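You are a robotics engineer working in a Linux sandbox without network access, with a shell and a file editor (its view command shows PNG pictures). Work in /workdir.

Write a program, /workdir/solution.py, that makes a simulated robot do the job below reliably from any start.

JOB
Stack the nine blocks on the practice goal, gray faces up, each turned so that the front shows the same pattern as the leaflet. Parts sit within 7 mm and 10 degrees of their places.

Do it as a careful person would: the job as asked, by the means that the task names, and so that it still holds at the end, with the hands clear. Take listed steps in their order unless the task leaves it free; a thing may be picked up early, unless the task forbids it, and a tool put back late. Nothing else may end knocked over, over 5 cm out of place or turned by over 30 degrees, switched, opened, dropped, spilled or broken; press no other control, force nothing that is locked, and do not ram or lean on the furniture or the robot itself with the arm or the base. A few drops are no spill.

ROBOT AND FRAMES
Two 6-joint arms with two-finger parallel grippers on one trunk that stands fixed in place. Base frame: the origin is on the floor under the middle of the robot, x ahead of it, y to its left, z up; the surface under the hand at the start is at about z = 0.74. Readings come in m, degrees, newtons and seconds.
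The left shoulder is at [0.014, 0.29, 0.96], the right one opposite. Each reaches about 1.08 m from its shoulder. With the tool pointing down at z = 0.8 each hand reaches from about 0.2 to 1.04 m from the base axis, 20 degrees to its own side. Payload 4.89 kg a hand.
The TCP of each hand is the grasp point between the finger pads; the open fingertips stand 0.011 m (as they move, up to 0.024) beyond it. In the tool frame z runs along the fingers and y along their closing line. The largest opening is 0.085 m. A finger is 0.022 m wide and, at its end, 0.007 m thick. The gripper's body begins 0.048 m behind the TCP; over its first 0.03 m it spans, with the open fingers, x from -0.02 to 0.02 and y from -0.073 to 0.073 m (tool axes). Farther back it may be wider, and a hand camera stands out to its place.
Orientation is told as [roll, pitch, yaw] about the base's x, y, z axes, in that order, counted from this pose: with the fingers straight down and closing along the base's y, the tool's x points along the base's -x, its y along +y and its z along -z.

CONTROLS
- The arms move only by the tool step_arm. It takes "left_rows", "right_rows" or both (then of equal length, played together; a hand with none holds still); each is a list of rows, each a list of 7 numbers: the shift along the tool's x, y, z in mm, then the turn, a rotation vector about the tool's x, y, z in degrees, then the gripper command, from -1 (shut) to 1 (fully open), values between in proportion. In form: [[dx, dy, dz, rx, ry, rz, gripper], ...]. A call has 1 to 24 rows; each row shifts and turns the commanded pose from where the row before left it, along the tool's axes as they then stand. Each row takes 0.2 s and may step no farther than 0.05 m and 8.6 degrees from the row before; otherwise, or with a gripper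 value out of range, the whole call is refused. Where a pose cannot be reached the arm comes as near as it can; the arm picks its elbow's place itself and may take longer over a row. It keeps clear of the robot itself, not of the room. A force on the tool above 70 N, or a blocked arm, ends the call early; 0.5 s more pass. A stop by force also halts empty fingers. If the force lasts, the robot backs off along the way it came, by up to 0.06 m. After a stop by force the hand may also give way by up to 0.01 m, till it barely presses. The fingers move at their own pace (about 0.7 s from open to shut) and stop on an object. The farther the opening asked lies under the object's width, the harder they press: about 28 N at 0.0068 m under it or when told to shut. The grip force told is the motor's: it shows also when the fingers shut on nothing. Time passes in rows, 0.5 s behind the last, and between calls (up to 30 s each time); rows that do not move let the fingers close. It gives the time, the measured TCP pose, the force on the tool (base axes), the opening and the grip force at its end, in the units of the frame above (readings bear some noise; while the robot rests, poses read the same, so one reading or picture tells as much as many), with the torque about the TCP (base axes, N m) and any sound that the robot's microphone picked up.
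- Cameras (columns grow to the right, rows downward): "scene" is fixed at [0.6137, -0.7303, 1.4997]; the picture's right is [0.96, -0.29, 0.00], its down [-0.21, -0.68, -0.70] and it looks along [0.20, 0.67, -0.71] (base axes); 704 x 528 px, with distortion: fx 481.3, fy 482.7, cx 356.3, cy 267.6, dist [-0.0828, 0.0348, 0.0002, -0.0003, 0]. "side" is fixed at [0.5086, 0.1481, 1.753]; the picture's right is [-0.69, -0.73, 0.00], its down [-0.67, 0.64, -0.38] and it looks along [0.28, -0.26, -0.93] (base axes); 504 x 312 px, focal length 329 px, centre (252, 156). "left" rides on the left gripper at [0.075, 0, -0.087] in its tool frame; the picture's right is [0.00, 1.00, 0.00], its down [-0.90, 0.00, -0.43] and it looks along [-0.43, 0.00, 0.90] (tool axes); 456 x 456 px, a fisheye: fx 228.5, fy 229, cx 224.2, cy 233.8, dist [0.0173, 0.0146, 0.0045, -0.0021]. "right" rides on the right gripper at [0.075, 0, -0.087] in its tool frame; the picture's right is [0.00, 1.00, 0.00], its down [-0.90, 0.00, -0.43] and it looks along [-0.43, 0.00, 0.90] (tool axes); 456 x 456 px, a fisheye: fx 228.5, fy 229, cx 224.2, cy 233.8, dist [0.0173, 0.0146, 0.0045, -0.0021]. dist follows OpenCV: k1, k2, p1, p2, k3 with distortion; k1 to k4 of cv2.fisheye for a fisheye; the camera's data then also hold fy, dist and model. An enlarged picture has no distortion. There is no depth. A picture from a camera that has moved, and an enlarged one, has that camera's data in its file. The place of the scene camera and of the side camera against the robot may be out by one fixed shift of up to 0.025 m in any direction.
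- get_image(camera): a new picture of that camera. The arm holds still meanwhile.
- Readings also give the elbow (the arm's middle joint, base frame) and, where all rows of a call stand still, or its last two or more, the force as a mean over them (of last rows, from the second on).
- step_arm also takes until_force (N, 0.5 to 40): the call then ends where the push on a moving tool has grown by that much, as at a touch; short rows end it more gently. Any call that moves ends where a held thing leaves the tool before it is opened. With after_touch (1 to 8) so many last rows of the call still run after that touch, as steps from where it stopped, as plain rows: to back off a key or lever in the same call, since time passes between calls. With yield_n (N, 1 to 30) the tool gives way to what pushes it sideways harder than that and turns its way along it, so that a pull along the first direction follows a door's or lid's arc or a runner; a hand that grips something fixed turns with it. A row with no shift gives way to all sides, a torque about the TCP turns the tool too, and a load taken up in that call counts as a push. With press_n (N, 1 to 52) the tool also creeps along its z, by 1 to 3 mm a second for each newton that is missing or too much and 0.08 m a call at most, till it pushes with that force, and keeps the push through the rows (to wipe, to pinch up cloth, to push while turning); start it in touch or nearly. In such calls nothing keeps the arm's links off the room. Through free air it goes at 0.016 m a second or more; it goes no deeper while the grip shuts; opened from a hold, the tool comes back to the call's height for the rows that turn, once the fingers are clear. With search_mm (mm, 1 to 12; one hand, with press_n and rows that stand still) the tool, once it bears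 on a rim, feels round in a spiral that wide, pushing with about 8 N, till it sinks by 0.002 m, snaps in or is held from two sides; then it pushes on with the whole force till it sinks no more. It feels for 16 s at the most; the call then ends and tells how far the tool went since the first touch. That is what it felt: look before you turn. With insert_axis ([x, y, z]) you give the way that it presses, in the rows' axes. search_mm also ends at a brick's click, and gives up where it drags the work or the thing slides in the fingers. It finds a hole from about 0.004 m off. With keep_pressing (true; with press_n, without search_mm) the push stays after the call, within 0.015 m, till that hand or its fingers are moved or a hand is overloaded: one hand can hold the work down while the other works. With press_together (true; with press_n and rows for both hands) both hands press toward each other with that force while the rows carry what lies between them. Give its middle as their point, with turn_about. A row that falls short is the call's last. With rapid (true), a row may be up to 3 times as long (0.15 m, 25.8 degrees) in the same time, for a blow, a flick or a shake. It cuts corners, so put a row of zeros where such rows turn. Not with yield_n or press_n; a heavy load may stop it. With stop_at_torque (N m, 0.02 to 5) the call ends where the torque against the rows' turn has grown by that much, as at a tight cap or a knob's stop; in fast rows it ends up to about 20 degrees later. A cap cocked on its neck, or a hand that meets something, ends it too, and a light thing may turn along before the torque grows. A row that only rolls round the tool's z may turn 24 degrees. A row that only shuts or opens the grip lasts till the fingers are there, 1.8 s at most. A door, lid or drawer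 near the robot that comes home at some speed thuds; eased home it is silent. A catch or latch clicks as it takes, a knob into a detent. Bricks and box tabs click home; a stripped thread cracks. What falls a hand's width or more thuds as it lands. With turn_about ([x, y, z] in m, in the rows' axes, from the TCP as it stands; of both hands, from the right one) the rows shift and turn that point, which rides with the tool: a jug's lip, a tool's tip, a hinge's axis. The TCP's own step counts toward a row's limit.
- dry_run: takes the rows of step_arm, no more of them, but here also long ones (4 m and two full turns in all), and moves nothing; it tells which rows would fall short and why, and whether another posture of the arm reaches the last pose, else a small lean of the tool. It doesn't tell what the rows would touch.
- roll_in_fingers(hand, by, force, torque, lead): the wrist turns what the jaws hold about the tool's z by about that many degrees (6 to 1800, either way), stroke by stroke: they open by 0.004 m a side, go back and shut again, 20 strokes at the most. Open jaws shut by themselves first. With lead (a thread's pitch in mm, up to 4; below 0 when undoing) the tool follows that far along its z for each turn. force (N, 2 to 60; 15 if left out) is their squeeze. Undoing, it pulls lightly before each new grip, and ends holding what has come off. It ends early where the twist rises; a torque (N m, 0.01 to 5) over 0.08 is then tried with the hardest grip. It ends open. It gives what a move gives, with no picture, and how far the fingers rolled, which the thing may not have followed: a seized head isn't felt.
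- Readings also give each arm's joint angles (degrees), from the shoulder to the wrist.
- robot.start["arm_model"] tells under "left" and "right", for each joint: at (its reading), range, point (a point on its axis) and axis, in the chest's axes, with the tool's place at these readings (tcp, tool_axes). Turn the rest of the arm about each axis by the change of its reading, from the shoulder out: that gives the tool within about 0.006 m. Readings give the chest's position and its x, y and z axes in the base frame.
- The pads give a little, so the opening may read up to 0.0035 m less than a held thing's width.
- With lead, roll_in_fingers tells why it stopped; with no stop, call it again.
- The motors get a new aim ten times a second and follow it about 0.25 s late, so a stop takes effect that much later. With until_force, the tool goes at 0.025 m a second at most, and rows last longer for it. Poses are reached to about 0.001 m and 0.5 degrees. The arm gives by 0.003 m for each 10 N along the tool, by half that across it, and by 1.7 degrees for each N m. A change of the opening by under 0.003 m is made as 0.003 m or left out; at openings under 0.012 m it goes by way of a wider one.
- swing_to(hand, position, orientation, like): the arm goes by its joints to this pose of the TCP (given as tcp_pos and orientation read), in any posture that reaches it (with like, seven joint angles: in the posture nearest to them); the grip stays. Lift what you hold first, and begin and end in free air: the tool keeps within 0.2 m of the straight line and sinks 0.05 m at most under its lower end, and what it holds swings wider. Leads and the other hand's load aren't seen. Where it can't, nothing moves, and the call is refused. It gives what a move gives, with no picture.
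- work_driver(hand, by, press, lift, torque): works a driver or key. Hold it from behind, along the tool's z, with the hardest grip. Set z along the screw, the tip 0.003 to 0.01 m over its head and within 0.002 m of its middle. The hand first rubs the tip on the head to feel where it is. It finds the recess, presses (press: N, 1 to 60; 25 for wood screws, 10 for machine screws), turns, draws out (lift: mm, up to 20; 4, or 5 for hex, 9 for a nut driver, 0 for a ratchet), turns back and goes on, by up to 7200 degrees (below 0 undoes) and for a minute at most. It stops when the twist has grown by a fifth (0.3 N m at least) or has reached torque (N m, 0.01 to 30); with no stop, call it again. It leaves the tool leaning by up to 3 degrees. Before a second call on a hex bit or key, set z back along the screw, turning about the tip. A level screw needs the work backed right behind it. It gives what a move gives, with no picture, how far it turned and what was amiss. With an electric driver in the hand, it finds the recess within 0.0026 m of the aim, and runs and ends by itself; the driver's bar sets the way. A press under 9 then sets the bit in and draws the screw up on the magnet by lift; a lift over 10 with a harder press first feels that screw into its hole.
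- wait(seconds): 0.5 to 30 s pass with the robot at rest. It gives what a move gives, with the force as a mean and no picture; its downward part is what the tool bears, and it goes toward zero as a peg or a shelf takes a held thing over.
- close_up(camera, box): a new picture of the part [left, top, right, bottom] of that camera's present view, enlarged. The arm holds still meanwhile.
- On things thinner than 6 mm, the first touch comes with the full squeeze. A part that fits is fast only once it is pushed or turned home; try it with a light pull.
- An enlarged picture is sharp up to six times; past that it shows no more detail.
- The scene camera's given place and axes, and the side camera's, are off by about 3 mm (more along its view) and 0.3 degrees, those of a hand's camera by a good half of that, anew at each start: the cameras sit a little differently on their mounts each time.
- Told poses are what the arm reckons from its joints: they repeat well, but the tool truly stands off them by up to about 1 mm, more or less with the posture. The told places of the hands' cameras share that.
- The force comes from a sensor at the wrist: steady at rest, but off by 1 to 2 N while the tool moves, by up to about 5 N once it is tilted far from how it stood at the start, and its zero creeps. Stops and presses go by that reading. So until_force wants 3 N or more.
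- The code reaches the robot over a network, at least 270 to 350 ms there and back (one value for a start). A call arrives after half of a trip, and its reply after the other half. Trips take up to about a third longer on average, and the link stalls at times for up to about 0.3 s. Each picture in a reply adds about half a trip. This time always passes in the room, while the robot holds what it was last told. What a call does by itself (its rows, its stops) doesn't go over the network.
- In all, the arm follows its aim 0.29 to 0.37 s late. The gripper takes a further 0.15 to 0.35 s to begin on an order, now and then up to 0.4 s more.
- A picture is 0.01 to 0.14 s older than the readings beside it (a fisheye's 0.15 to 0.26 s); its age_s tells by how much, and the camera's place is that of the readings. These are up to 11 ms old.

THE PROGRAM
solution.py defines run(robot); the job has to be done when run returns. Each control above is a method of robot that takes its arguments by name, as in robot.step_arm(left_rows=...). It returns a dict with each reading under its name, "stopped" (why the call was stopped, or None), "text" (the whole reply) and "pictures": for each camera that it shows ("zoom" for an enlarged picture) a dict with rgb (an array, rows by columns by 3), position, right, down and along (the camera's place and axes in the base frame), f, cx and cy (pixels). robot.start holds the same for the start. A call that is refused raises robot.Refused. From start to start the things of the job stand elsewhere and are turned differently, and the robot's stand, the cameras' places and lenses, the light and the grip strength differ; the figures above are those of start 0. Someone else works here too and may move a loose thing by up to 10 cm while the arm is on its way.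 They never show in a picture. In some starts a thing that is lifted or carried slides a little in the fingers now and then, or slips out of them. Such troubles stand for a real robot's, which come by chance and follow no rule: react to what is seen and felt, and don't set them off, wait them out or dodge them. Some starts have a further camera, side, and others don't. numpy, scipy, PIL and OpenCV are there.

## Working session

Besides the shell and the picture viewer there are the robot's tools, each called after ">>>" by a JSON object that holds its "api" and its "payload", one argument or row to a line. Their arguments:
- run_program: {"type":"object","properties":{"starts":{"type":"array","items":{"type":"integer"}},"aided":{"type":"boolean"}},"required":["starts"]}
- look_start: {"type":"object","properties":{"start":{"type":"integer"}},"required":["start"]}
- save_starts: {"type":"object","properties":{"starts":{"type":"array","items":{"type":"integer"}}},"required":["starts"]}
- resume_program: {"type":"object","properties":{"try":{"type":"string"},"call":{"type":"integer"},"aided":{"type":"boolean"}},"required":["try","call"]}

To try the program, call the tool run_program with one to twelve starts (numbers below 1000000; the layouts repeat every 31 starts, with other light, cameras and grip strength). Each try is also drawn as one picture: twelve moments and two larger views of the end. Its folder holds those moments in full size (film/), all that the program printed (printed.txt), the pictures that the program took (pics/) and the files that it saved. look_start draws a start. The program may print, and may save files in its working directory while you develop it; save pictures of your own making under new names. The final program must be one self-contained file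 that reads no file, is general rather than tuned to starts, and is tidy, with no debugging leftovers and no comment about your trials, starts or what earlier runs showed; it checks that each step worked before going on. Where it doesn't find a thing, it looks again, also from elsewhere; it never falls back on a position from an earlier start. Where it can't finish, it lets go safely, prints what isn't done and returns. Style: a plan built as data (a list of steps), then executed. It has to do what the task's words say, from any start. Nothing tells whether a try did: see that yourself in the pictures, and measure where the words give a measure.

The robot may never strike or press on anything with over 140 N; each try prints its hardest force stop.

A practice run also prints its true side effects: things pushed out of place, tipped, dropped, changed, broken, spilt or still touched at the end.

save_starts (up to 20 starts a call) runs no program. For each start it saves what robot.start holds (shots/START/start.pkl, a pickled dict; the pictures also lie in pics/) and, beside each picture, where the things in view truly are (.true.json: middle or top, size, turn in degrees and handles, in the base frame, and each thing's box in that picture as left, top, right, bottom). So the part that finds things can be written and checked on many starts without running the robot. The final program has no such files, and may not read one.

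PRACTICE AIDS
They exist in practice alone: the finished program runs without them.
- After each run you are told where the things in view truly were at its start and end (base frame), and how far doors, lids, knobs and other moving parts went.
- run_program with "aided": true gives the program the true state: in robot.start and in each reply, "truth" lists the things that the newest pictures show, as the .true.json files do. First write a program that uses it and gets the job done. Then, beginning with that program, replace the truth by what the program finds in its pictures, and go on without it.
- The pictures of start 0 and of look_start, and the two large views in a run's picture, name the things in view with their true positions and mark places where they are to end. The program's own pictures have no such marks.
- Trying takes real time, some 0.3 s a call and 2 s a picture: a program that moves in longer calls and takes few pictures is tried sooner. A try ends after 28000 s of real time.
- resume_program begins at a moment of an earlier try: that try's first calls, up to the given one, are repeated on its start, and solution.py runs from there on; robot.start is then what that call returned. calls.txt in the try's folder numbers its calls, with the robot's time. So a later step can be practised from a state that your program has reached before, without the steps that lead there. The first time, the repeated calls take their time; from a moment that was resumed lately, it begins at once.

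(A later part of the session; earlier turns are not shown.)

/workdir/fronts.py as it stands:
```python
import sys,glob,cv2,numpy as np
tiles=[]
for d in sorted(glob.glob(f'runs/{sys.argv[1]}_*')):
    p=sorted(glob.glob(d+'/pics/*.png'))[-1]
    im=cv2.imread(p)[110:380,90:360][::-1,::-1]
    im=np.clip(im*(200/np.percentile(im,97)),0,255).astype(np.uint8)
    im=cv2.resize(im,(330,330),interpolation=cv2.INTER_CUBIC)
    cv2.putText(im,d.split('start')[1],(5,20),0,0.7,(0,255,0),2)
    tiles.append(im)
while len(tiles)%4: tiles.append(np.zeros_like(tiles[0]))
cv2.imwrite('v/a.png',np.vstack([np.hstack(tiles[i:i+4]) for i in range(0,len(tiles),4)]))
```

View /workdir/v/a.png

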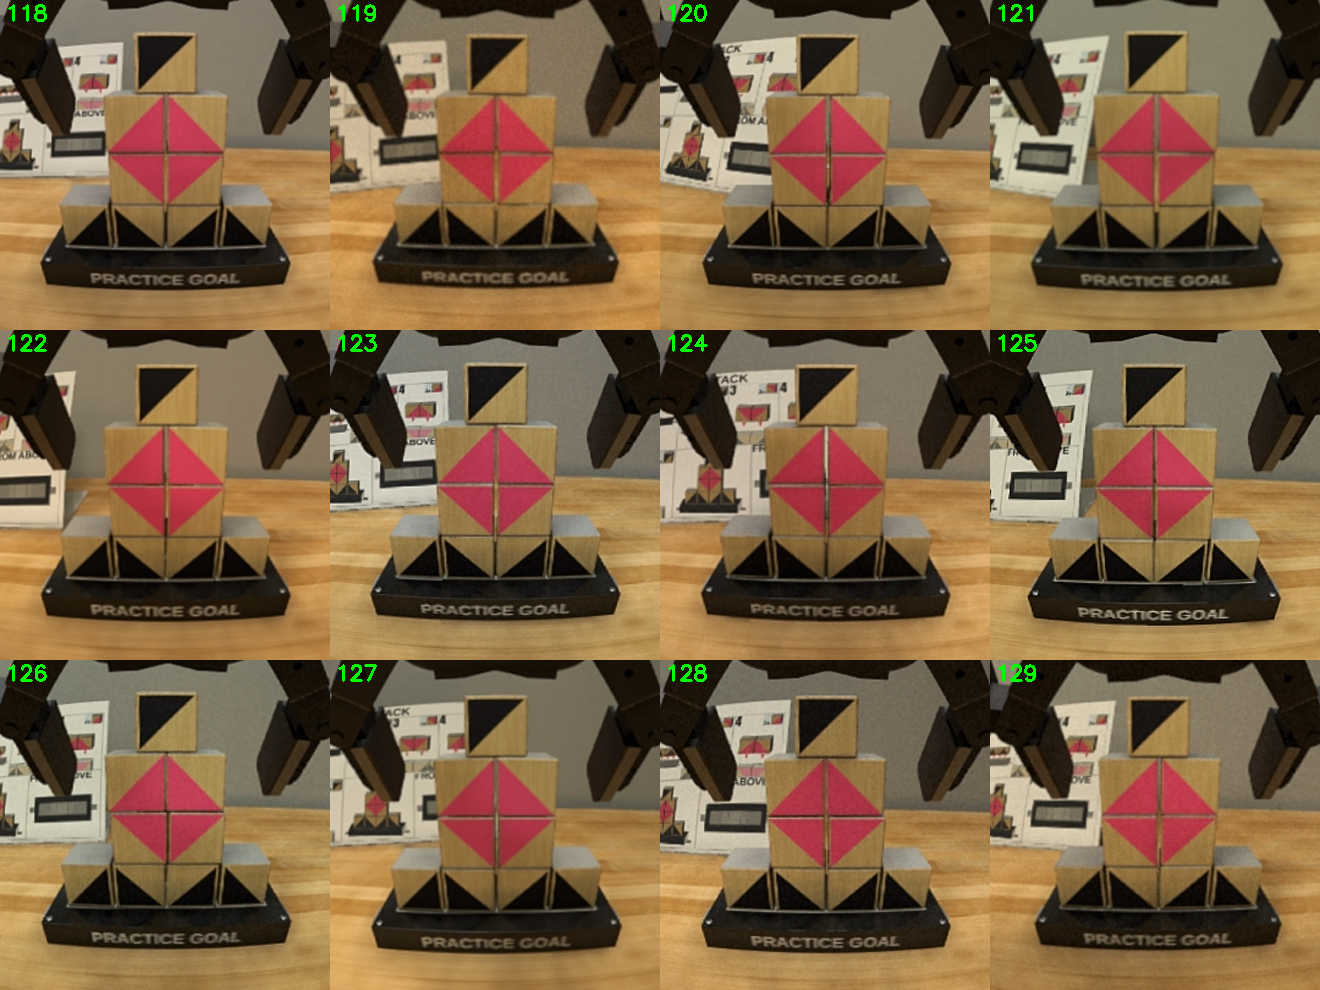

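>>> {"api": "run_program", "payload": {
  "starts": [130,131,132,133,134,135,136,137,138],
  "aided": false
}}

```text
start 130: the program ran to its end; ended at 459 s after 177 calls; force stops 0; side effects: none; picture: runs/018_start130/film.png
truly, at the start (base frame, m): black practice block middle [0.723, 0.403, 0.765], turned 15.0 degrees; black practice block middle [0.713, -0.187, 0.765], turned -6.0 degrees; black practice block middle [0.671, -0.347, 0.765], turned -98.0 degrees; black practice block middle [0.88, 0.141, 0.765], turned 159.0 degrees; pink practice block middle [0.848, 0.262, 0.765], turned -156.0 degrees; pink practice block middle [0.639, 0.093, 0.765], turned 11.0 degrees; pink practice block middle [0.94, -0.249, 0.765], turned 143.0 degrees; pink practice block middle [0.777, 0.171, 0.765], turned -115.0 degrees; black practice block middle [0.78, -0.27, 0.765], turned -24.0 degrees
truly, at the end (base frame, m): black practice block middle [0.815, -0.05, 0.948], turned 90.0 degrees; black practice block middle [0.815, -0.129, 0.795], turned 180.0 degrees; black practice block middle [0.816, 0.03, 0.795], turned 0.0 degrees; black practice block middle [0.816, -0.024, 0.795], turned 180.0 degrees; pink practice block middle [0.815, -0.076, 0.897], turned 180.0 degrees; pink practice block middle [0.816, -0.076, 0.846], turned 90.0 degrees; pink practice block middle [0.815, -0.024, 0.897], turned 0.0 degrees; pink practice block middle [0.815, -0.024, 0.846], turned -90.0 degrees; black practice block middle [0.816, -0.075, 0.795], turned 0.0 degrees
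Done: find the goal and the leaflet
Done: measure the goal and find the blocks
Done: row 1, place -0.5: black triangle lower left
Done: row 1, place +0.5: black triangle lower right
Done: row 1, place -1.5: black triangle lower right
Done: row 1, place +1.5: black triangle lower left
Done: row 2, place -0.5: pink triangle upper right
Done: row 2, place +0.5: pink triangle upper left
Done: row 3, place -0.5: pink triangle lower right
Done: row 3, place +0.5: pink triangle lower left
Done: row 4, place +0.0: black triangle upper left
Done: check the front against the leaflet's pattern
Done: take the hands clear

start 131: the program ran to its end; ended at 750 s after 279 calls; force stops 0; side effects: none; picture: runs/018_start131/film.png
truly, at the start (base frame, m): black practice block middle [0.757, 0.291, 0.765], turned 167.0 degrees; black practice block middle [0.768, -0.273, 0.765], turned 13.0 degrees; black practice block middle [0.711, -0.405, 0.765], turned -67.0 degrees; black practice block middle [0.906, 0.102, 0.765], turned -151.0 degrees; pink practice block middle [0.901, 0.207, 0.765], turned -116.0 degrees; pink practice block middle [0.754, 0.103, 0.765], turned 72.0 degrees; pink practice block middle [0.804, -0.461, 0.765], turned 128.0 degrees; pink practice block middle [0.735, 0.196, 0.765], turned -75.0 degrees; black practice block middle [0.93, -0.333, 0.765], turned -23.0 degrees
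truly, at the end (base frame, m): black practice block middle [0.865, -0.022, 0.795], turned 0.0 degrees; black practice block middle [0.865, -0.18, 0.795], turned 180.0 degrees; black practice block middle [0.865, -0.127, 0.795], turned 0.0 degrees; black practice block middle [0.865, -0.1, 0.948], turned 90.0 degrees; pink practice block middle [0.865, -0.127, 0.897], turned 180.0 degrees; pink practice block middle [0.865, -0.074, 0.846], turned -90.0 degrees; pink practice block middle [0.865, -0.127, 0.846], turned 90.0 degrees; pink practice block middle [0.865, -0.074, 0.897], turned 0.0 degrees; black practice block middle [0.865, -0.074, 0.795], turned 180.0 degrees
Done: find the goal and the leaflet
Done: measure the goal and find the blocks
A black block slipped out of the right hand.
Done: row 1, place -0.5: black triangle lower left
Done: row 1, place +0.5: black triangle lower right
Done: row 1, place -1.5: black triangle lower right
A black block slipped out of the right hand.
Done: row 1, place +1.5: black triangle lower left
Done: row 2, place -0.5: pink triangle upper right
Done: row 2, place +0.5: pink triangle upper left
Done: row 3, place -0.5: pink triangle lower right
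A pink block slipped out of the left hand.
A pink block slipped out of the left hand.
Done: row 3, place +0.5: pink triangle lower left
Done: row 4, place +0.0: black triangle upper left
Done: check the front against the leaflet's pattern
Done: take the hands clear

start 132: the program ran to its end; ended at 502 s after 189 calls; force stops 0; side effects: none; picture: runs/018_start132/film.png
truly, at the start (base frame, m): black practice block middle [0.715, 0.403, 0.765], turned 22.0 degrees; black practice block middle [0.729, -0.177, 0.765], turned -7.0 degrees; black practice block middle [0.817, -0.346, 0.765], turned 76.0 degrees; black practice block middle [0.878, 0.249, 0.765], turned -172.0 degrees; pink practice block middle [0.974, 0.327, 0.765], turned -129.0 degrees; pink practice block middle [0.768, 0.224, 0.765], turned -85.0 degrees; pink practice block middle [1.025, -0.286, 0.765], turned 174.0 degrees; pink practice block middle [0.693, 0.233, 0.765], turned -87.0 degrees; black practice block middle [0.902, -0.217, 0.765], turned 22.0 degrees
truly, at the end (base frame, m): black practice block middle [0.865, 0.079, 0.795], turned 0.0 degrees; black practice block middle [0.865, -0.027, 0.795], turned 0.0 degrees; black practice block middle [0.865, 0.0, 0.948], turned 90.0 degrees; black practice block middle [0.864, 0.026, 0.795], turned 180.0 degrees; pink practice block middle [0.866, -0.026, 0.846], turned 90.0 degrees; pink practice block middle [0.865, 0.026, 0.846], turned -91.0 degrees; pink practice block middle [0.865, -0.028, 0.897], turned 180.0 degrees; pink practice block middle [0.865, 0.026, 0.897], turned 0.0 degrees; black practice block middle [0.866, -0.081, 0.795], turned -180.0 degrees
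Done: find the goal and the leaflet
Done: measure the goal and find the blocks
Done: row 1, place -0.5: black triangle lower left
Done: row 1, place +0.5: black triangle lower right
Done: row 1, place -1.5: black triangle lower right
Done: row 1, place +1.5: black triangle lower left
Done: row 2, place -0.5: pink triangle upper right
Done: row 2, place +0.5: pink triangle upper left
Done: row 3, place -0.5: pink triangle lower right
Done: row 3, place +0.5: pink triangle lower left
Done: row 4, place +0.0: black triangle upper left
Done: check the front against the leaflet's pattern
Done: take the hands clear

start 133: the program ran to its end; ended at 568 s after 218 calls; force stops 0; side effects: none; picture: runs/018_start133/film.png
truly, at the start (base frame, m): black practice block middle [0.694, 0.372, 0.765], turned -58.0 degrees; black practice block middle [0.721, -0.216, 0.765], turned -26.0 degrees; black practice block middle [0.712, -0.375, 0.765], turned 23.0 degrees; black practice block middle [0.85, 0.184, 0.765], turned -153.0 degrees; pink practice block middle [0.833, 0.264, 0.765], turned -90.0 degrees; pink practice block middle [0.661, 0.101, 0.765], turned -172.0 degrees; pink practice block middle [0.876, -0.412, 0.765], turned -22.0 degrees; pink practice block middle [0.705, 0.273, 0.765], turned -132.0 degrees; black practice block middle [0.828, -0.321, 0.765], turned 8.0 degrees
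truly, at the end (base frame, m): black practice block middle [0.815, 0.028, 0.795], turned 0.0 degrees; black practice block middle [0.815, -0.075, 0.795], turned 0.0 degrees; black practice block middle [0.816, -0.05, 0.948], turned 90.0 degrees; black practice block middle [0.816, -0.024, 0.795], turned -180.0 degrees; pink practice block middle [0.815, -0.024, 0.897], turned 0.0 degrees; pink practice block middle [0.815, -0.024, 0.846], turned -90.0 degrees; pink practice block middle [0.815, -0.076, 0.846], turned 90.0 degrees; pink practice block middle [0.815, -0.076, 0.897], turned -180.0 degrees; black practice block middle [0.815, -0.128, 0.795], turned -180.0 degrees
Done: find the goal and the leaflet
Done: measure the goal and find the blocks
Done: row 1, place -0.5: black triangle lower left
Done: row 1, place +0.5: black triangle lower right
Done: row 1, place -1.5: black triangle lower right
Done: row 1, place +1.5: black triangle lower left
Done: row 2, place -0.5: pink triangle upper right
Done: row 2, place +0.5: pink triangle upper left
Done: row 3, place -0.5: pink triangle lower right
Done: row 3, place +0.5: pink triangle lower left
A black block slipped out of the right hand.
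Done: row 4, place +0.0: black triangle upper left
Done: check the front against the leaflet's pattern
Done: take the hands clear

start 134: the program ran to its end; ended at 502 s after 194 calls; force stops 0; side effects: none; picture: runs/018_start134/film.png
truly, at the start (base frame, m): black practice block middle [0.86, 0.42, 0.765], turned 67.0 degrees; black practice block middle [0.701, -0.26, 0.765], turned 18.0 degrees; black practice block middle [0.645, -0.379, 0.765], turned 109.0 degrees; black practice block middle [0.818, 0.167, 0.765], turned 103.0 degrees; pink practice block middle [0.863, 0.263, 0.765], turned 160.0 degrees; pink practice block middle [0.688, 0.047, 0.765], turned -55.0 degrees; pink practice block middle [0.982, -0.309, 0.765], turned -19.0 degrees; pink practice block middle [0.724, 0.18, 0.765], turned 144.0 degrees; black practice block middle [0.894, -0.262, 0.765], turned -40.0 degrees
truly, at the end (base frame, m): black practice block middle [0.815, 0.028, 0.795], turned 0.0 degrees; black practice block middle [0.816, -0.129, 0.795], turned -180.0 degrees; black practice block middle [0.815, -0.05, 0.948], turned 90.0 degrees; black practice block middle [0.815, -0.024, 0.795], turned 180.0 degrees; pink practice block middle [0.816, -0.078, 0.897], turned -180.0 degrees; pink practice block middle [0.816, -0.024, 0.846], turned -90.0 degrees; pink practice block middle [0.816, -0.024, 0.897], turned 0.0 degrees; pink practice block middle [0.816, -0.076, 0.846], turned 90.0 degrees; black practice block middle [0.815, -0.076, 0.795], turned 0.0 degrees
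Done: find the goal and the leaflet
Done: measure the goal and find the blocks
Done: row 1, place -0.5: black triangle lower left
Done: row 1, place +0.5: black triangle lower right
Done: row 1, place -1.5: black triangle lower right
Done: row 1, place +1.5: black triangle lower left
Done: row 2, place -0.5: pink triangle upper right
Done: row 2, place +0.5: pink triangle upper left
A pink block slipped out of the right hand.
Done: row 3, place -0.5: pink triangle lower right
Done: row 3, place +0.5: pink triangle lower left
Done: row 4, place +0.0: black triangle upper left
Done: check the front against the leaflet's pattern
Done: take the hands clear

start 135: the program ran to its end; ended at 456 s after 174 calls; force stops 0; side effects: none; picture: runs/018_start135/film.png
truly, at the start (base frame, m): black practice block middle [0.86, 0.455, 0.765], turned 101.0 degrees; black practice block middle [0.731, -0.133, 0.765], turned 4.0 degrees; black practice block middle [0.811, -0.235, 0.765], turned 64.0 degrees; black practice block middle [0.901, 0.23, 0.765], turned -147.0 degrees; pink practice block middle [0.9, 0.334, 0.765], turned -176.0 degrees; pink practice block middle [0.808, 0.236, 0.765], turned -96.0 degrees; pink practice block middle [0.974, -0.347, 0.765], turned 112.0 degrees; pink practice block middle [0.725, 0.31, 0.765], turned -78.0 degrees; black practice block middle [1.006, -0.147, 0.765], turned -4.0 degrees
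truly, at the end (base frame, m): black practice block middle [0.865, 0.08, 0.795], turned 0.0 degrees; black practice block middle [0.865, -0.027, 0.795], turned 0.0 degrees; black practice block middle [0.865, -0.08, 0.795], turned -180.0 degrees; black practice block middle [0.864, 0.027, 0.795], turned 180.0 degrees; pink practice block middle [0.866, -0.026, 0.846], turned 90.0 degrees; pink practice block middle [0.865, 0.026, 0.846], turned -90.0 degrees; pink practice block middle [0.865, -0.028, 0.897], turned 180.0 degrees; pink practice block middle [0.864, 0.027, 0.897], turned 0.0 degrees; black practice block middle [0.865, 0.0, 0.948], turned 90.0 degrees
Done: find the goal and the leaflet
Done: measure the goal and find the blocks
Done: row 1, place -0.5: black triangle lower left
Done: row 1, place +0.5: black triangle lower right
Done: row 1, place -1.5: black triangle lower right
Done: row 1, place +1.5: black triangle lower left
Done: row 2, place -0.5: pink triangle upper right
Done: row 2, place +0.5: pink triangle upper left
Done: row 3, place -0.5: pink triangle lower right
Done: row 3, place +0.5: pink triangle lower left
Done: row 4, place +0.0: black triangle upper left
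Done: check the front against the leaflet's pattern
Done: take the hands clear

start 136: the program ran to its end; ended at 645 s after 232 calls; force stops 0; side effects: none; picture: runs/018_start136/film.png
truly, at the start (base frame, m): black practice block middle [0.858, 0.288, 0.765], turned 105.0 degrees; black practice block middle [0.764, -0.352, 0.765], turned 78.0 degrees; black practice block middle [0.7, -0.448, 0.765], turned 81.0 degrees; black practice block middle [0.956, 0.062, 0.765], turned -178.0 degrees; pink practice block middle [0.897, 0.156, 0.765], turned -42.0 degrees; pink practice block middle [0.728, 0.083, 0.765], turned -19.0 degrees; pink practice block middle [0.863, -0.477, 0.765], turned 98.0 degrees; pink practice block middle [0.876, 0.049, 0.765], turned -103.0 degrees; black practice block middle [0.861, -0.399, 0.765], turned 5.0 degrees
truly, at the end (base frame, m): black practice block middle [0.865, -0.229, 0.795], turned 180.0 degrees; black practice block middle [0.866, -0.123, 0.795], turned 180.0 degrees; black practice block middle [0.865, -0.071, 0.795], turned 0.0 degrees; black practice block middle [0.865, -0.15, 0.948], turned 90.0 degrees; pink practice block middle [0.866, -0.176, 0.897], turned 180.0 degrees; pink practice block middle [0.865, -0.123, 0.846], turned -90.0 degrees; pink practice block middle [0.866, -0.177, 0.846], turned 90.0 degrees; pink practice block middle [0.865, -0.123, 0.897], turned 0.0 degrees; black practice block middle [0.865, -0.176, 0.795], turned 0.0 degrees
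Done: find the goal and the leaflet
Done: measure the goal and find the blocks
Done: row 1, place -0.5: black triangle lower left
Done: row 1, place +0.5: black triangle lower right
Done: row 1, place -1.5: black triangle lower right
Done: row 1, place +1.5: black triangle lower left
Done: row 2, place -0.5: pink triangle upper right
Done: row 2, place +0.5: pink triangle upper left
Done: row 3, place -0.5: pink triangle lower right
Done: row 3, place +0.5: pink triangle lower left
Done: row 4, place +0.0: black triangle upper left
Done: check the front against the leaflet's pattern
Done: take the hands clear

start 137: the program ran to its end; ended at 544 s after 211 calls; force stops 0; side effects: none; picture: runs/018_start137/film.png
truly, at the start (base frame, m): black practice block middle [0.781, 0.417, 0.765], turned -164.0 degrees; black practice block middle [0.678, -0.227, 0.765], turned 81.0 degrees; black practice block middle [0.744, -0.324, 0.765], turned 88.0 degrees; black practice block middle [0.871, 0.176, 0.765], turned 168.0 degrees; pink practice block middle [0.872, 0.253, 0.765], turned -87.0 degrees; pink practice block middle [0.714, 0.186, 0.765], turned -91.0 degrees; pink practice block middle [0.888, -0.331, 0.765], turned -158.0 degrees; pink practice block middle [0.719, 0.263, 0.765], turned 0.0 degrees; black practice block middle [0.774, -0.189, 0.765], turned -30.0 degrees
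truly, at the end (base frame, m): black practice block middle [0.815, 0.001, 0.948], turned 90.0 degrees; black practice block middle [0.814, 0.025, 0.795], turned -180.0 degrees; black practice block middle [0.815, -0.08, 0.795], turned -180.0 degrees; black practice block middle [0.815, 0.079, 0.795], turned 0.0 degrees; pink practice block middle [0.815, 0.027, 0.846], turned -90.0 degrees; pink practice block middle [0.814, -0.027, 0.846], turned 90.0 degrees; pink practice block middle [0.815, -0.029, 0.897], turned -180.0 degrees; pink practice block middle [0.815, 0.026, 0.897], turned 0.0 degrees; black practice block middle [0.815, -0.028, 0.795], turned 0.0 degrees
Done: find the goal and the leaflet
Done: measure the goal and find the blocks
Done: row 1, place -0.5: black triangle lower left
Done: row 1, place +0.5: black triangle lower right
Done: row 1, place -1.5: black triangle lower right
Done: row 1, place +1.5: black triangle lower left
A pink block slipped out of the left hand.
Done: row 2, place -0.5: pink triangle upper right
Done: row 2, place +0.5: pink triangle upper left
Done: row 3, place -0.5: pink triangle lower right
A pink block slipped out of the right hand.
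A pink block slipped out of the right hand.
Done: row 3, place +0.5: pink triangle lower left
Done: row 4, place +0.0: black triangle upper left
Done: check the front against the leaflet's pattern
Done: take the hands clear

start 138: the program ran to its end; ended at 668 s after 258 calls; force stops 0; side effects: none; picture: runs/018_start138/film.png
truly, at the start (base frame, m): black practice block middle [0.909, 0.238, 0.765], turned 8.0 degrees; black practice block middle [0.659, -0.344, 0.765], turned -14.0 degrees; black practice block middle [0.696, -0.479, 0.765], turned 54.0 degrees; black practice block middle [0.92, 0.062, 0.765], turned -148.0 degrees; pink practice block middle [0.831, 0.087, 0.765], turned -70.0 degrees; pink practice block middle [0.745, 0.074, 0.765], turned -95.0 degrees; pink practice block middle [0.945, -0.513, 0.765], turned 105.0 degrees; pink practice block middle [0.745, 0.201, 0.765], turned -126.0 degrees; black practice block middle [0.946, -0.247, 0.765], turned 26.0 degrees
truly, at the end (base frame, m): black practice block middle [0.814, -0.23, 0.795], turned -180.0 degrees; black practice block middle [0.815, -0.176, 0.795], turned 0.0 degrees; black practice block middle [0.815, -0.123, 0.795], turned -180.0 degrees; black practice block middle [0.815, -0.15, 0.948], turned 90.0 degrees; pink practice block middle [0.815, -0.123, 0.897], turned 0.0 degrees; pink practice block middle [0.814, -0.123, 0.846], turned -90.0 degrees; pink practice block middle [0.815, -0.177, 0.846], turned 90.0 degrees; pink practice block middle [0.815, -0.174, 0.897], turned 180.0 degrees; black practice block middle [0.814, -0.071, 0.795], turned 0.0 degrees
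Done: find the goal and the leaflet
Done: measure the goal and find the blocks
Done: row 1, place -0.5: black triangle lower left
Done: row 1, place +0.5: black triangle lower right
Done: row 1, place -1.5: black triangle lower right
Done: row 1, place +1.5: black triangle lower left
Done: row 2, place -0.5: pink triangle upper right
Done: row 2, place +0.5: pink triangle upper left
A pink block slipped out of the right hand.
A pink block slipped out of the right hand.
Done: row 3, place -0.5: pink triangle lower right
Done: row 3, place +0.5: pink triangle lower left
Done: row 4, place +0.0: black triangle upper left
Done: check the front against the leaflet's pattern
Done: take the hands clear
```

>>> {"api": "run_program", "payload": {
  "starts": [139,140,141,142,143,144,145,146,147,148],
  "aided": false
}}

```text
start 139: the program ran to its end; ended at 562 s after 206 calls; force stops 0; side effects: none; picture: runs/019_start139/film.png
truly, at the start (base frame, m): black practice block middle [0.853, 0.433, 0.765], turned 111.0 degrees; black practice block middle [0.701, -0.125, 0.765], turned -168.0 degrees; black practice block middle [0.708, -0.348, 0.765], turned -32.0 degrees; black practice block middle [0.942, 0.218, 0.765], turned -140.0 degrees; pink practice block middle [0.939, 0.342, 0.765], turned 157.0 degrees; pink practice block middle [0.764, 0.18, 0.765], turned -47.0 degrees; pink practice block middle [0.961, -0.336, 0.765], turned -85.0 degrees; pink practice block middle [0.784, 0.294, 0.765], turned -96.0 degrees; black practice block middle [0.808, -0.195, 0.765], turned 176.0 degrees
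truly, at the end (base frame, m): black practice block middle [0.865, 0.079, 0.795], turned 0.0 degrees; black practice block middle [0.865, 0.027, 0.795], turned 180.0 degrees; black practice block middle [0.865, -0.08, 0.795], turned -180.0 degrees; black practice block middle [0.866, 0.0, 0.948], turned 90.0 degrees; pink practice block middle [0.865, -0.026, 0.846], turned 90.0 degrees; pink practice block middle [0.865, 0.025, 0.846], turned -90.0 degrees; pink practice block middle [0.865, -0.028, 0.897], turned -180.0 degrees; pink practice block middle [0.865, 0.026, 0.897], turned 0.0 degrees; black practice block middle [0.865, -0.027, 0.795], turned 0.0 degrees
Done: find the goal and the leaflet
Done: measure the goal and find the blocks
Done: row 1, place -0.5: black triangle lower left
Done: row 1, place +0.5: black triangle lower right
Done: row 1, place -1.5: black triangle lower right
Done: row 1, place +1.5: black triangle lower left
Done: row 2, place -0.5: pink triangle upper right
Done: row 2, place +0.5: pink triangle upper left
Done: row 3, place -0.5: pink triangle lower right
Done: row 3, place +0.5: pink triangle lower left
A black block slipped out of the left hand.
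Done: row 4, place +0.0: black triangle upper left
Done: check the front against the leaflet's pattern
Done: take the hands clear

start 140: the program ran to its end; ended at 550 s after 216 calls; force stops 0; side effects: none; picture: runs/019_start140/film.png
truly, at the start (base frame, m): black practice block middle [0.879, 0.439, 0.765], turned 98.0 degrees; black practice block middle [0.638, -0.196, 0.765], turned 0.0 degrees; black practice block middle [0.725, -0.343, 0.765], turned 95.0 degrees; black practice block middle [0.884, 0.232, 0.765], turned -28.0 degrees; pink practice block middle [0.851, 0.365, 0.765], turned -85.0 degrees; pink practice block middle [0.683, 0.184, 0.765], turned -97.0 degrees; pink practice block middle [0.904, -0.33, 0.765], turned -45.0 degrees; pink practice block middle [0.796, 0.224, 0.765], turned -61.0 degrees; black practice block middle [0.775, -0.241, 0.765], turned -152.0 degrees
truly, at the end (base frame, m): black practice block middle [0.816, 0.0, 0.948], turned 90.0 degrees; black practice block middle [0.817, -0.026, 0.795], turned 0.0 degrees; black practice block middle [0.815, -0.08, 0.795], turned -180.0 degrees; black practice block middle [0.814, 0.079, 0.795], turned 0.0 degrees; pink practice block middle [0.815, -0.027, 0.897], turned -180.0 degrees; pink practice block middle [0.814, 0.026, 0.846], turned -90.0 degrees; pink practice block middle [0.815, -0.027, 0.846], turned 90.0 degrees; pink practice block middle [0.815, 0.026, 0.897], turned 0.0 degrees; black practice block middle [0.815, 0.026, 0.795], turned -180.0 degrees
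Done: find the goal and the leaflet
Done: measure the goal and find the blocks
Done: row 1, place -0.5: black triangle lower left
Done: row 1, place +0.5: black triangle lower right
Done: row 1, place -1.5: black triangle lower right
Done: row 1, place +1.5: black triangle lower left
Done: row 2, place -0.5: pink triangle upper right
A pink block slipped out of the right hand.
Done: row 2, place +0.5: pink triangle upper left
A pink block slipped out of the left hand.
Done: row 3, place -0.5: pink triangle lower right
Done: row 3, place +0.5: pink triangle lower left
Done: row 4, place +0.0: black triangle upper left
Done: check the front against the leaflet's pattern
Done: take the hands clear

start 141: the program ran to its end; ended at 565 s after 214 calls; force stops 0; side effects: none; picture: runs/019_start141/film.png
truly, at the start (base frame, m): black practice block middle [0.797, 0.445, 0.765], turned -147.0 degrees; black practice block middle [0.727, -0.265, 0.765], turned -94.0 degrees; black practice block middle [0.712, -0.4, 0.765], turned 69.0 degrees; black practice block middle [0.847, 0.138, 0.765], turned -9.0 degrees; pink practice block middle [0.83, 0.265, 0.765], turned 180.0 degrees; pink practice block middle [0.629, 0.072, 0.765], turned -105.0 degrees; pink practice block middle [0.816, -0.329, 0.765], turned 95.0 degrees; pink practice block middle [0.762, 0.177, 0.765], turned -76.0 degrees; black practice block middle [0.95, -0.159, 0.765], turned 102.0 degrees
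truly, at the end (base frame, m): black practice block middle [0.815, 0.029, 0.795], turned 0.0 degrees; black practice block middle [0.815, -0.024, 0.795], turned -180.0 degrees; black practice block middle [0.815, -0.077, 0.795], turned 0.0 degrees; black practice block middle [0.816, -0.129, 0.795], turned 180.0 degrees; pink practice block middle [0.816, -0.076, 0.897], turned -180.0 degrees; pink practice block middle [0.815, -0.024, 0.846], turned -90.0 degrees; pink practice block middle [0.815, -0.076, 0.846], turned 90.0 degrees; pink practice block middle [0.815, -0.024, 0.897], turned 0.0 degrees; black practice block middle [0.815, -0.05, 0.948], turned 90.0 degrees
Done: find the goal and the leaflet
Done: measure the goal and find the blocks
Done: row 1, place -0.5: black triangle lower left
Done: row 1, place +0.5: black triangle lower right
Done: row 1, place -1.5: black triangle lower right
A black block slipped out of the right hand.
A black block slipped out of the right hand.
Done: row 1, place +1.5: black triangle lower left
Done: row 2, place -0.5: pink triangle upper right
Done: row 2, place +0.5: pink triangle upper left
Done: row 3, place -0.5: pink triangle lower right
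Done: row 3, place +0.5: pink triangle lower left
A black block slipped out of the right hand.
Done: row 4, place +0.0: black triangle upper left
Done: check the front against the leaflet's pattern
Done: take the hands clear

start 142: the program ran to its end; ended at 571 s after 215 calls; force stops 0; side effects: none; picture: runs/019_start142/film.png
truly, at the start (base frame, m): black practice block middle [0.745, 0.266, 0.765], turned -102.0 degrees; black practice block middle [0.673, -0.386, 0.765], turned 18.0 degrees; black practice block middle [0.688, -0.49, 0.765], turned 79.0 degrees; black practice block middle [0.901, 0.078, 0.765], turned 47.0 degrees; pink practice block middle [0.898, 0.193, 0.765], turned 150.0 degrees; pink practice block middle [0.796, 0.048, 0.765], turned 43.0 degrees; pink practice block middle [0.967, -0.362, 0.765], turned 22.0 degrees; pink practice block middle [0.624, 0.082, 0.765], turned -106.0 degrees; black practice block middle [0.783, -0.373, 0.765], turned -114.0 degrees
truly, at the end (base frame, m): black practice block middle [0.814, -0.23, 0.795], turned 180.0 degrees; black practice block middle [0.815, -0.177, 0.795], turned 0.0 degrees; black practice block middle [0.815, -0.072, 0.795], turned 0.0 degrees; black practice block middle [0.816, -0.15, 0.948], turned 90.0 degrees; pink practice block middle [0.815, -0.177, 0.897], turned 180.0 degrees; pink practice block middle [0.814, -0.123, 0.897], turned 0.0 degrees; pink practice block middle [0.815, -0.176, 0.846], turned 90.0 degrees; pink practice block middle [0.815, -0.123, 0.846], turned -90.0 degrees; black practice block middle [0.815, -0.123, 0.795], turned -180.0 degrees
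Done: find the goal and the leaflet
Done: measure the goal and find the blocks
Done: row 1, place -0.5: black triangle lower left
Done: row 1, place +0.5: black triangle lower right
Done: row 1, place -1.5: black triangle lower right
Done: row 1, place +1.5: black triangle lower left
Done: row 2, place -0.5: pink triangle upper right
Done: row 2, place +0.5: pink triangle upper left
Done: row 3, place -0.5: pink triangle lower right
Done: row 3, place +0.5: pink triangle lower left
Done: row 4, place +0.0: black triangle upper left
Done: check the front against the leaflet's pattern
Done: take the hands clear

start 143: the program ran to its end; ended at 485 s after 187 calls; force stops 0; side effects: none; picture: runs/019_start143/film.png
truly, at the start (base frame, m): black practice block middle [0.8, 0.297, 0.765], turned 49.0 degrees; black practice block middle [0.746, -0.294, 0.765], turned 0.0 degrees; black practice block middle [0.659, -0.378, 0.765], turned 66.0 degrees; black practice block middle [0.848, 0.134, 0.765], turned -81.0 degrees; pink practice block middle [0.912, 0.242, 0.765], turned 157.0 degrees; pink practice block middle [0.727, 0.093, 0.765], turned 42.0 degrees; pink practice block middle [0.838, -0.437, 0.765], turned 46.0 degrees; pink practice block middle [0.686, 0.218, 0.765], turned -39.0 degrees; black practice block middle [0.886, -0.349, 0.765], turned -20.0 degrees
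truly, at the end (base frame, m): black practice block middle [0.814, -0.1, 0.948], turned 90.0 degrees; black practice block middle [0.815, -0.126, 0.795], turned 0.0 degrees; black practice block middle [0.815, -0.073, 0.795], turned -180.0 degrees; black practice block middle [0.815, -0.021, 0.795], turned 0.0 degrees; pink practice block middle [0.815, -0.124, 0.897], turned -180.0 degrees; pink practice block middle [0.815, -0.128, 0.846], turned 90.0 degrees; pink practice block middle [0.815, -0.073, 0.897], turned 0.0 degrees; pink practice block middle [0.815, -0.073, 0.846], turned -90.0 degrees; black practice block middle [0.815, -0.179, 0.795], turned 180.0 degrees
Done: find the goal and the leaflet
Done: measure the goal and find the blocks
Done: row 1, place -0.5: black triangle lower left
Done: row 1, place +0.5: black triangle lower right
Done: row 1, place -1.5: black triangle lower right
Done: row 1, place +1.5: black triangle lower left
Done: row 2, place -0.5: pink triangle upper right
Done: row 2, place +0.5: pink triangle upper left
A pink block slipped out of the right hand.
Done: row 3, place -0.5: pink triangle lower right
Done: row 3, place +0.5: pink triangle lower left
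Done: row 4, place +0.0: black triangle upper left
Done: check the front against the leaflet's pattern
Done: take the hands clear

start 144: the program ran to its end; ended at 487 s after 189 calls; force stops 0; side effects: none; picture: runs/019_start144/film.png
truly, at the start (base frame, m): black practice block middle [0.761, 0.384, 0.765], turned 4.0 degrees; black practice block middle [0.654, -0.235, 0.765], turned -4.0 degrees; black practice block middle [0.764, -0.408, 0.765], turned -173.0 degrees; black practice block middle [0.87, 0.176, 0.765], turned -162.0 degrees; pink practice block middle [0.889, 0.277, 0.765], turned -171.0 degrees; pink practice block middle [0.655, 0.081, 0.765], turned 55.0 degrees; pink practice block middle [0.914, -0.4, 0.765], turned 91.0 degrees; pink practice block middle [0.75, 0.233, 0.765], turned 23.0 degrees; black practice block middle [0.846, -0.244, 0.765], turned -102.0 degrees
truly, at the end (base frame, m): black practice block middle [0.814, -0.05, 0.948], turned 90.0 degrees; black practice block middle [0.815, 0.03, 0.795], turned 0.0 degrees; black practice block middle [0.814, -0.13, 0.795], turned 180.0 degrees; black practice block middle [0.813, -0.024, 0.795], turned 180.0 degrees; pink practice block middle [0.815, -0.075, 0.897], turned 180.0 degrees; pink practice block middle [0.815, -0.077, 0.846], turned 90.0 degrees; pink practice block middle [0.814, -0.024, 0.897], turned 0.0 degrees; pink practice block middle [0.815, -0.024, 0.846], turned -90.0 degrees; black practice block middle [0.815, -0.077, 0.795], turned 0.0 degrees
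Done: find the goal and the leaflet
Done: measure the goal and find the blocks
Done: row 1, place -0.5: black triangle lower left
Done: row 1, place +0.5: black triangle lower right
Done: row 1, place -1.5: black triangle lower right
Done: row 1, place +1.5: black triangle lower left
Done: row 2, place -0.5: pink triangle upper right
Done: row 2, place +0.5: pink triangle upper left
Done: row 3, place -0.5: pink triangle lower right
A pink block slipped out of the left hand.
Done: row 3, place +0.5: pink triangle lower left
Done: row 4, place +0.0: black triangle upper left
Done: check the front against the leaflet's pattern
Done: take the hands clear

start 145: the program ran to its end; ended at 575 s after 211 calls; force stops 0; side effects: none; picture: runs/019_start145/film.png
truly, at the start (base frame, m): black practice block middle [0.766, 0.429, 0.765], turned 109.0 degrees; black practice block middle [0.627, -0.154, 0.765], turned 29.0 degrees; black practice block middle [0.748, -0.328, 0.765], turned 61.0 degrees; black practice block middle [0.909, 0.13, 0.765], turned -162.0 degrees; pink practice block middle [0.921, 0.263, 0.765], turned 12.0 degrees; pink practice block middle [0.68, 0.101, 0.765], turned 62.0 degrees; pink practice block middle [0.838, -0.39, 0.765], turned 53.0 degrees; pink practice block middle [0.757, 0.246, 0.765], turned -82.0 degrees; black practice block middle [0.956, -0.199, 0.765], turned -39.0 degrees
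truly, at the end (base frame, m): black practice block middle [0.815, -0.05, 0.948], turned 90.0 degrees; black practice block middle [0.816, 0.029, 0.795], turned 0.0 degrees; black practice block middle [0.814, -0.077, 0.795], turned 0.0 degrees; black practice block middle [0.814, -0.024, 0.795], turned -180.0 degrees; pink practice block middle [0.814, -0.076, 0.897], turned -180.0 degrees; pink practice block middle [0.814, -0.075, 0.846], turned 90.0 degrees; pink practice block middle [0.814, -0.023, 0.897], turned 1.0 degrees; pink practice block middle [0.814, -0.024, 0.846], turned -90.0 degrees; black practice block middle [0.815, -0.131, 0.795], turned -180.0 degrees
Done: find the goal and the leaflet
Done: measure the goal and find the blocks
Done: row 1, place -0.5: black triangle lower left
Done: row 1, place +0.5: black triangle lower right
Done: row 1, place -1.5: black triangle lower right
Done: row 1, place +1.5: black triangle lower left
Done: row 2, place -0.5: pink triangle upper right
Done: row 2, place +0.5: pink triangle upper left
Done: row 3, place -0.5: pink triangle lower right
A pink block slipped out of the left hand.
Done: row 3, place +0.5: pink triangle lower left
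Done: row 4, place +0.0: black triangle upper left
Done: check the front against the leaflet's pattern
Done: take the hands clear

start 146: the program ran to its end; ended at 418 s after 166 calls; force stops 0; side effects: none; picture: runs/019_start146/film.png
truly, at the start (base frame, m): black practice block middle [0.829, 0.348, 0.765], turned 147.0 degrees; black practice block middle [0.638, -0.148, 0.765], turned -33.0 degrees; black practice block middle [0.705, -0.295, 0.765], turned 49.0 degrees; black practice block middle [0.848, 0.169, 0.765], turned -156.0 degrees; pink practice block middle [0.84, 0.264, 0.765], turned -172.0 degrees; pink practice block middle [0.677, 0.156, 0.765], turned -62.0 degrees; pink practice block middle [0.795, -0.389, 0.765], turned 79.0 degrees; pink practice block middle [0.654, 0.271, 0.765], turned -88.0 degrees; black practice block middle [0.82, -0.277, 0.765], turned -44.0 degrees
truly, at the end (base frame, m): black practice block middle [0.815, -0.051, 0.948], turned 90.0 degrees; black practice block middle [0.815, -0.076, 0.795], turned 0.0 degrees; black practice block middle [0.815, -0.129, 0.795], turned -180.0 degrees; black practice block middle [0.815, -0.024, 0.795], turned -180.0 degrees; pink practice block middle [0.815, -0.077, 0.897], turned 180.0 degrees; pink practice block middle [0.815, -0.024, 0.846], turned -90.0 degrees; pink practice block middle [0.816, -0.076, 0.846], turned 90.0 degrees; pink practice block middle [0.815, -0.023, 0.897], turned 0.0 degrees; black practice block middle [0.816, 0.03, 0.795], turned 0.0 degrees
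Done: find the goal and the leaflet
Done: measure the goal and find the blocks
Done: row 1, place -0.5: black triangle lower left
Done: row 1, place +0.5: black triangle lower right
Done: row 1, place -1.5: black triangle lower right
Done: row 1, place +1.5: black triangle lower left
Done: row 2, place -0.5: pink triangle upper right
Done: row 2, place +0.5: pink triangle upper left
Done: row 3, place -0.5: pink triangle lower right
Done: row 3, place +0.5: pink triangle lower left
Done: row 4, place +0.0: black triangle upper left
Done: check the front against the leaflet's pattern
Done: take the hands clear

start 147: the program ran to its end; ended at 514 s after 184 calls; force stops 0; side effects: none; picture: runs/019_start147/film.png
truly, at the start (base frame, m): black practice block middle [0.892, 0.392, 0.765], turned 165.0 degrees; black practice block middle [0.669, -0.19, 0.765], turned 22.0 degrees; black practice block middle [0.694, -0.34, 0.765], turned 51.0 degrees; black practice block middle [0.831, 0.216, 0.765], turned 165.0 degrees; pink practice block middle [0.912, 0.271, 0.765], turned 178.0 degrees; pink practice block middle [0.643, 0.084, 0.765], turned -97.0 degrees; pink practice block middle [0.823, -0.331, 0.765], turned -35.0 degrees; pink practice block middle [0.675, 0.173, 0.765], turned -86.0 degrees; black practice block middle [0.925, -0.202, 0.765], turned 5.0 degrees
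truly, at the end (base frame, m): black practice block middle [0.815, 0.078, 0.795], turned 0.0 degrees; black practice block middle [0.815, -0.027, 0.795], turned 0.0 degrees; black practice block middle [0.816, 0.0, 0.948], turned 90.0 degrees; black practice block middle [0.815, 0.025, 0.795], turned -180.0 degrees; pink practice block middle [0.815, -0.027, 0.846], turned 90.0 degrees; pink practice block middle [0.816, 0.027, 0.846], turned -90.0 degrees; pink practice block middle [0.815, -0.026, 0.897], turned 180.0 degrees; pink practice block middle [0.815, 0.026, 0.897], turned 0.0 degrees; black practice block middle [0.815, -0.078, 0.795], turned -180.0 degrees
Done: find the goal and the leaflet
Done: measure the goal and find the blocks
Done: row 1, place -0.5: black triangle lower left
Done: row 1, place +0.5: black triangle lower right
Done: row 1, place -1.5: black triangle lower right
Done: row 1, place +1.5: black triangle lower left
Done: row 2, place -0.5: pink triangle upper right
Done: row 2, place +0.5: pink triangle upper left
Done: row 3, place -0.5: pink triangle lower right
Done: row 3, place +0.5: pink triangle lower left
Done: row 4, place +0.0: black triangle upper left
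Done: check the front against the leaflet's pattern
Done: take the hands clear

start 148: the program ran to its end; ended at 557 s after 207 calls; force stops 0; side effects: none; picture: runs/019_start148/film.png
truly, at the start (base frame, m): black practice block middle [0.913, 0.366, 0.765], turned -125.0 degrees; black practice block middle [0.691, -0.238, 0.765], turned -19.0 degrees; black practice block middle [0.805, -0.336, 0.765], turned -139.0 degrees; black practice block middle [1.008, 0.064, 0.765], turned -20.0 degrees; pink practice block middle [0.868, 0.17, 0.765], turned -102.0 degrees; pink practice block middle [0.726, 0.15, 0.765], turned -56.0 degrees; pink practice block middle [1.0, -0.368, 0.765], turned -81.0 degrees; pink practice block middle [0.803, 0.279, 0.765], turned -77.0 degrees; black practice block middle [0.92, -0.293, 0.765], turned -16.0 degrees; leaflet middle [1.075, 0.329, 0.873], turned -94.0 degrees
truly, at the end (base frame, m): black practice block middle [0.866, 0.03, 0.795], turned 0.0 degrees; black practice block middle [0.864, -0.077, 0.795], turned 0.0 degrees; black practice block middle [0.864, -0.024, 0.795], turned -180.0 degrees; black practice block middle [0.866, -0.051, 0.948], turned 90.0 degrees; pink practice block middle [0.865, -0.024, 0.846], turned -90.0 degrees; pink practice block middle [0.864, -0.077, 0.846], turned 90.0 degrees; pink practice block middle [0.865, -0.076, 0.897], turned -180.0 degrees; pink practice block middle [0.864, -0.024, 0.897], turned 0.0 degrees; black practice block middle [0.864, -0.13, 0.795], turned 180.0 degrees
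Done: find the goal and the leaflet
Done: measure the goal and find the blocks
Done: row 1, place -0.5: black triangle lower left
Done: row 1, place +0.5: black triangle lower right
Done: row 1, place -1.5: black triangle lower right
Done: row 1, place +1.5: black triangle lower left
Done: row 2, place -0.5: pink triangle upper right
Done: row 2, place +0.5: pink triangle upper left
Done: row 3, place -0.5: pink triangle lower right
Done: row 3, place +0.5: pink triangle lower left
Done: row 4, place +0.0: black triangle upper left
Done: check the front against the leaflet's pattern
Done: take the hands clear
```

```bash
cd /workdir && python3 fronts.py '01[89]' && md5sum solution.py runs/01[789]_*/solution.py | cut -c1-32 | sort | uniq -c; echo slips $(cat runs/01[789]_*/printed.txt | grep -c slipped) in $(grep -l slipped runs/01[789]_*/printed.txt | wc -l) tries; echo unfinished $(grep -lE "Not done|Stopped" runs/01[789]_*/printed.txt | wc -l); grep -nE "^(import|from) " solution.py; tail -3 solution.py
```

```text
     32 34d861dec5a4b2d211281d79d867b356
slips 26 in 14 tries
unfinished 0
7:import functools
8:import itertools
9:from collections import namedtuple
11:import cv2
12:import numpy as np
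13:from scipy.optimize import least_squares
14:from scipy.spatial.transform import Rotation
                print(f"Not done: {PLAN[-1].title} ({reason})")
            return
        print(f"Done: {step.title}")
```

View /workdir/v/a.png

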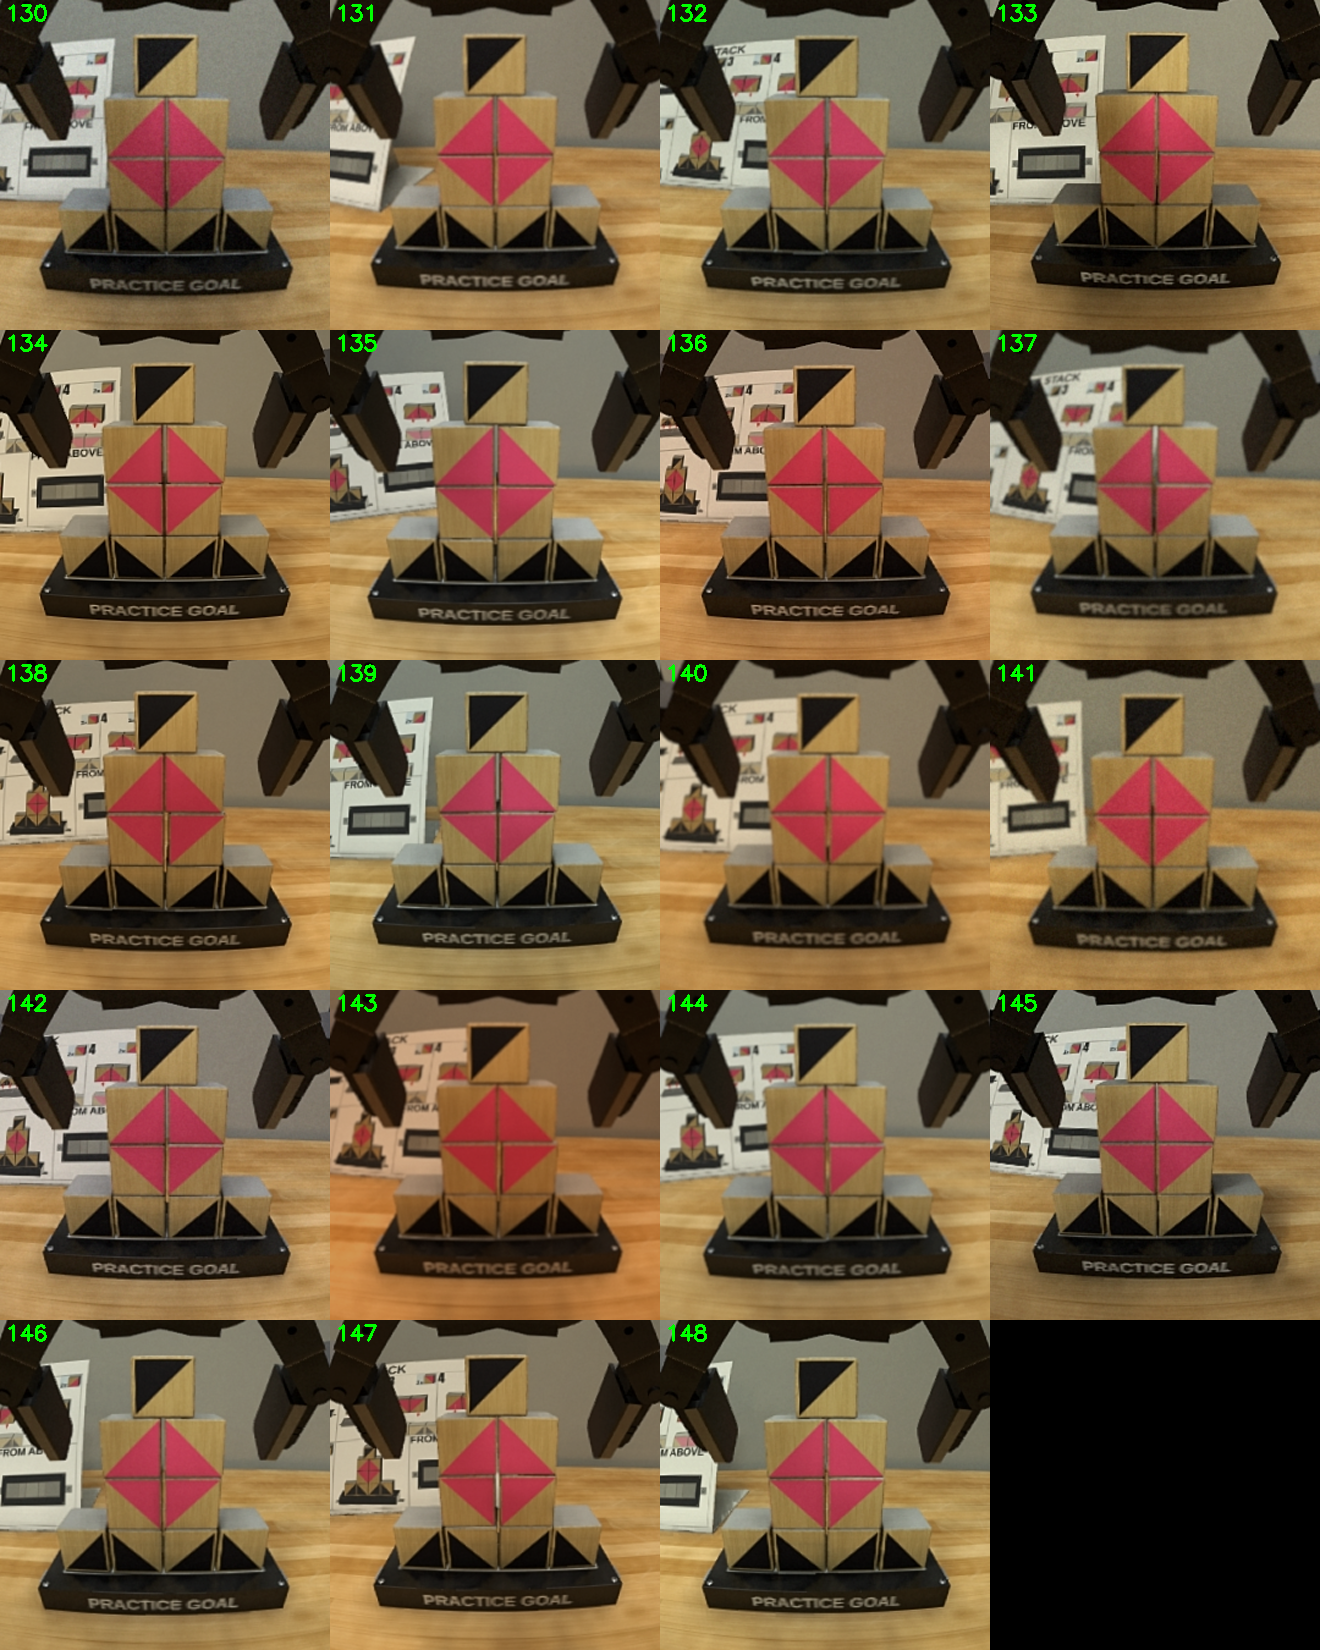

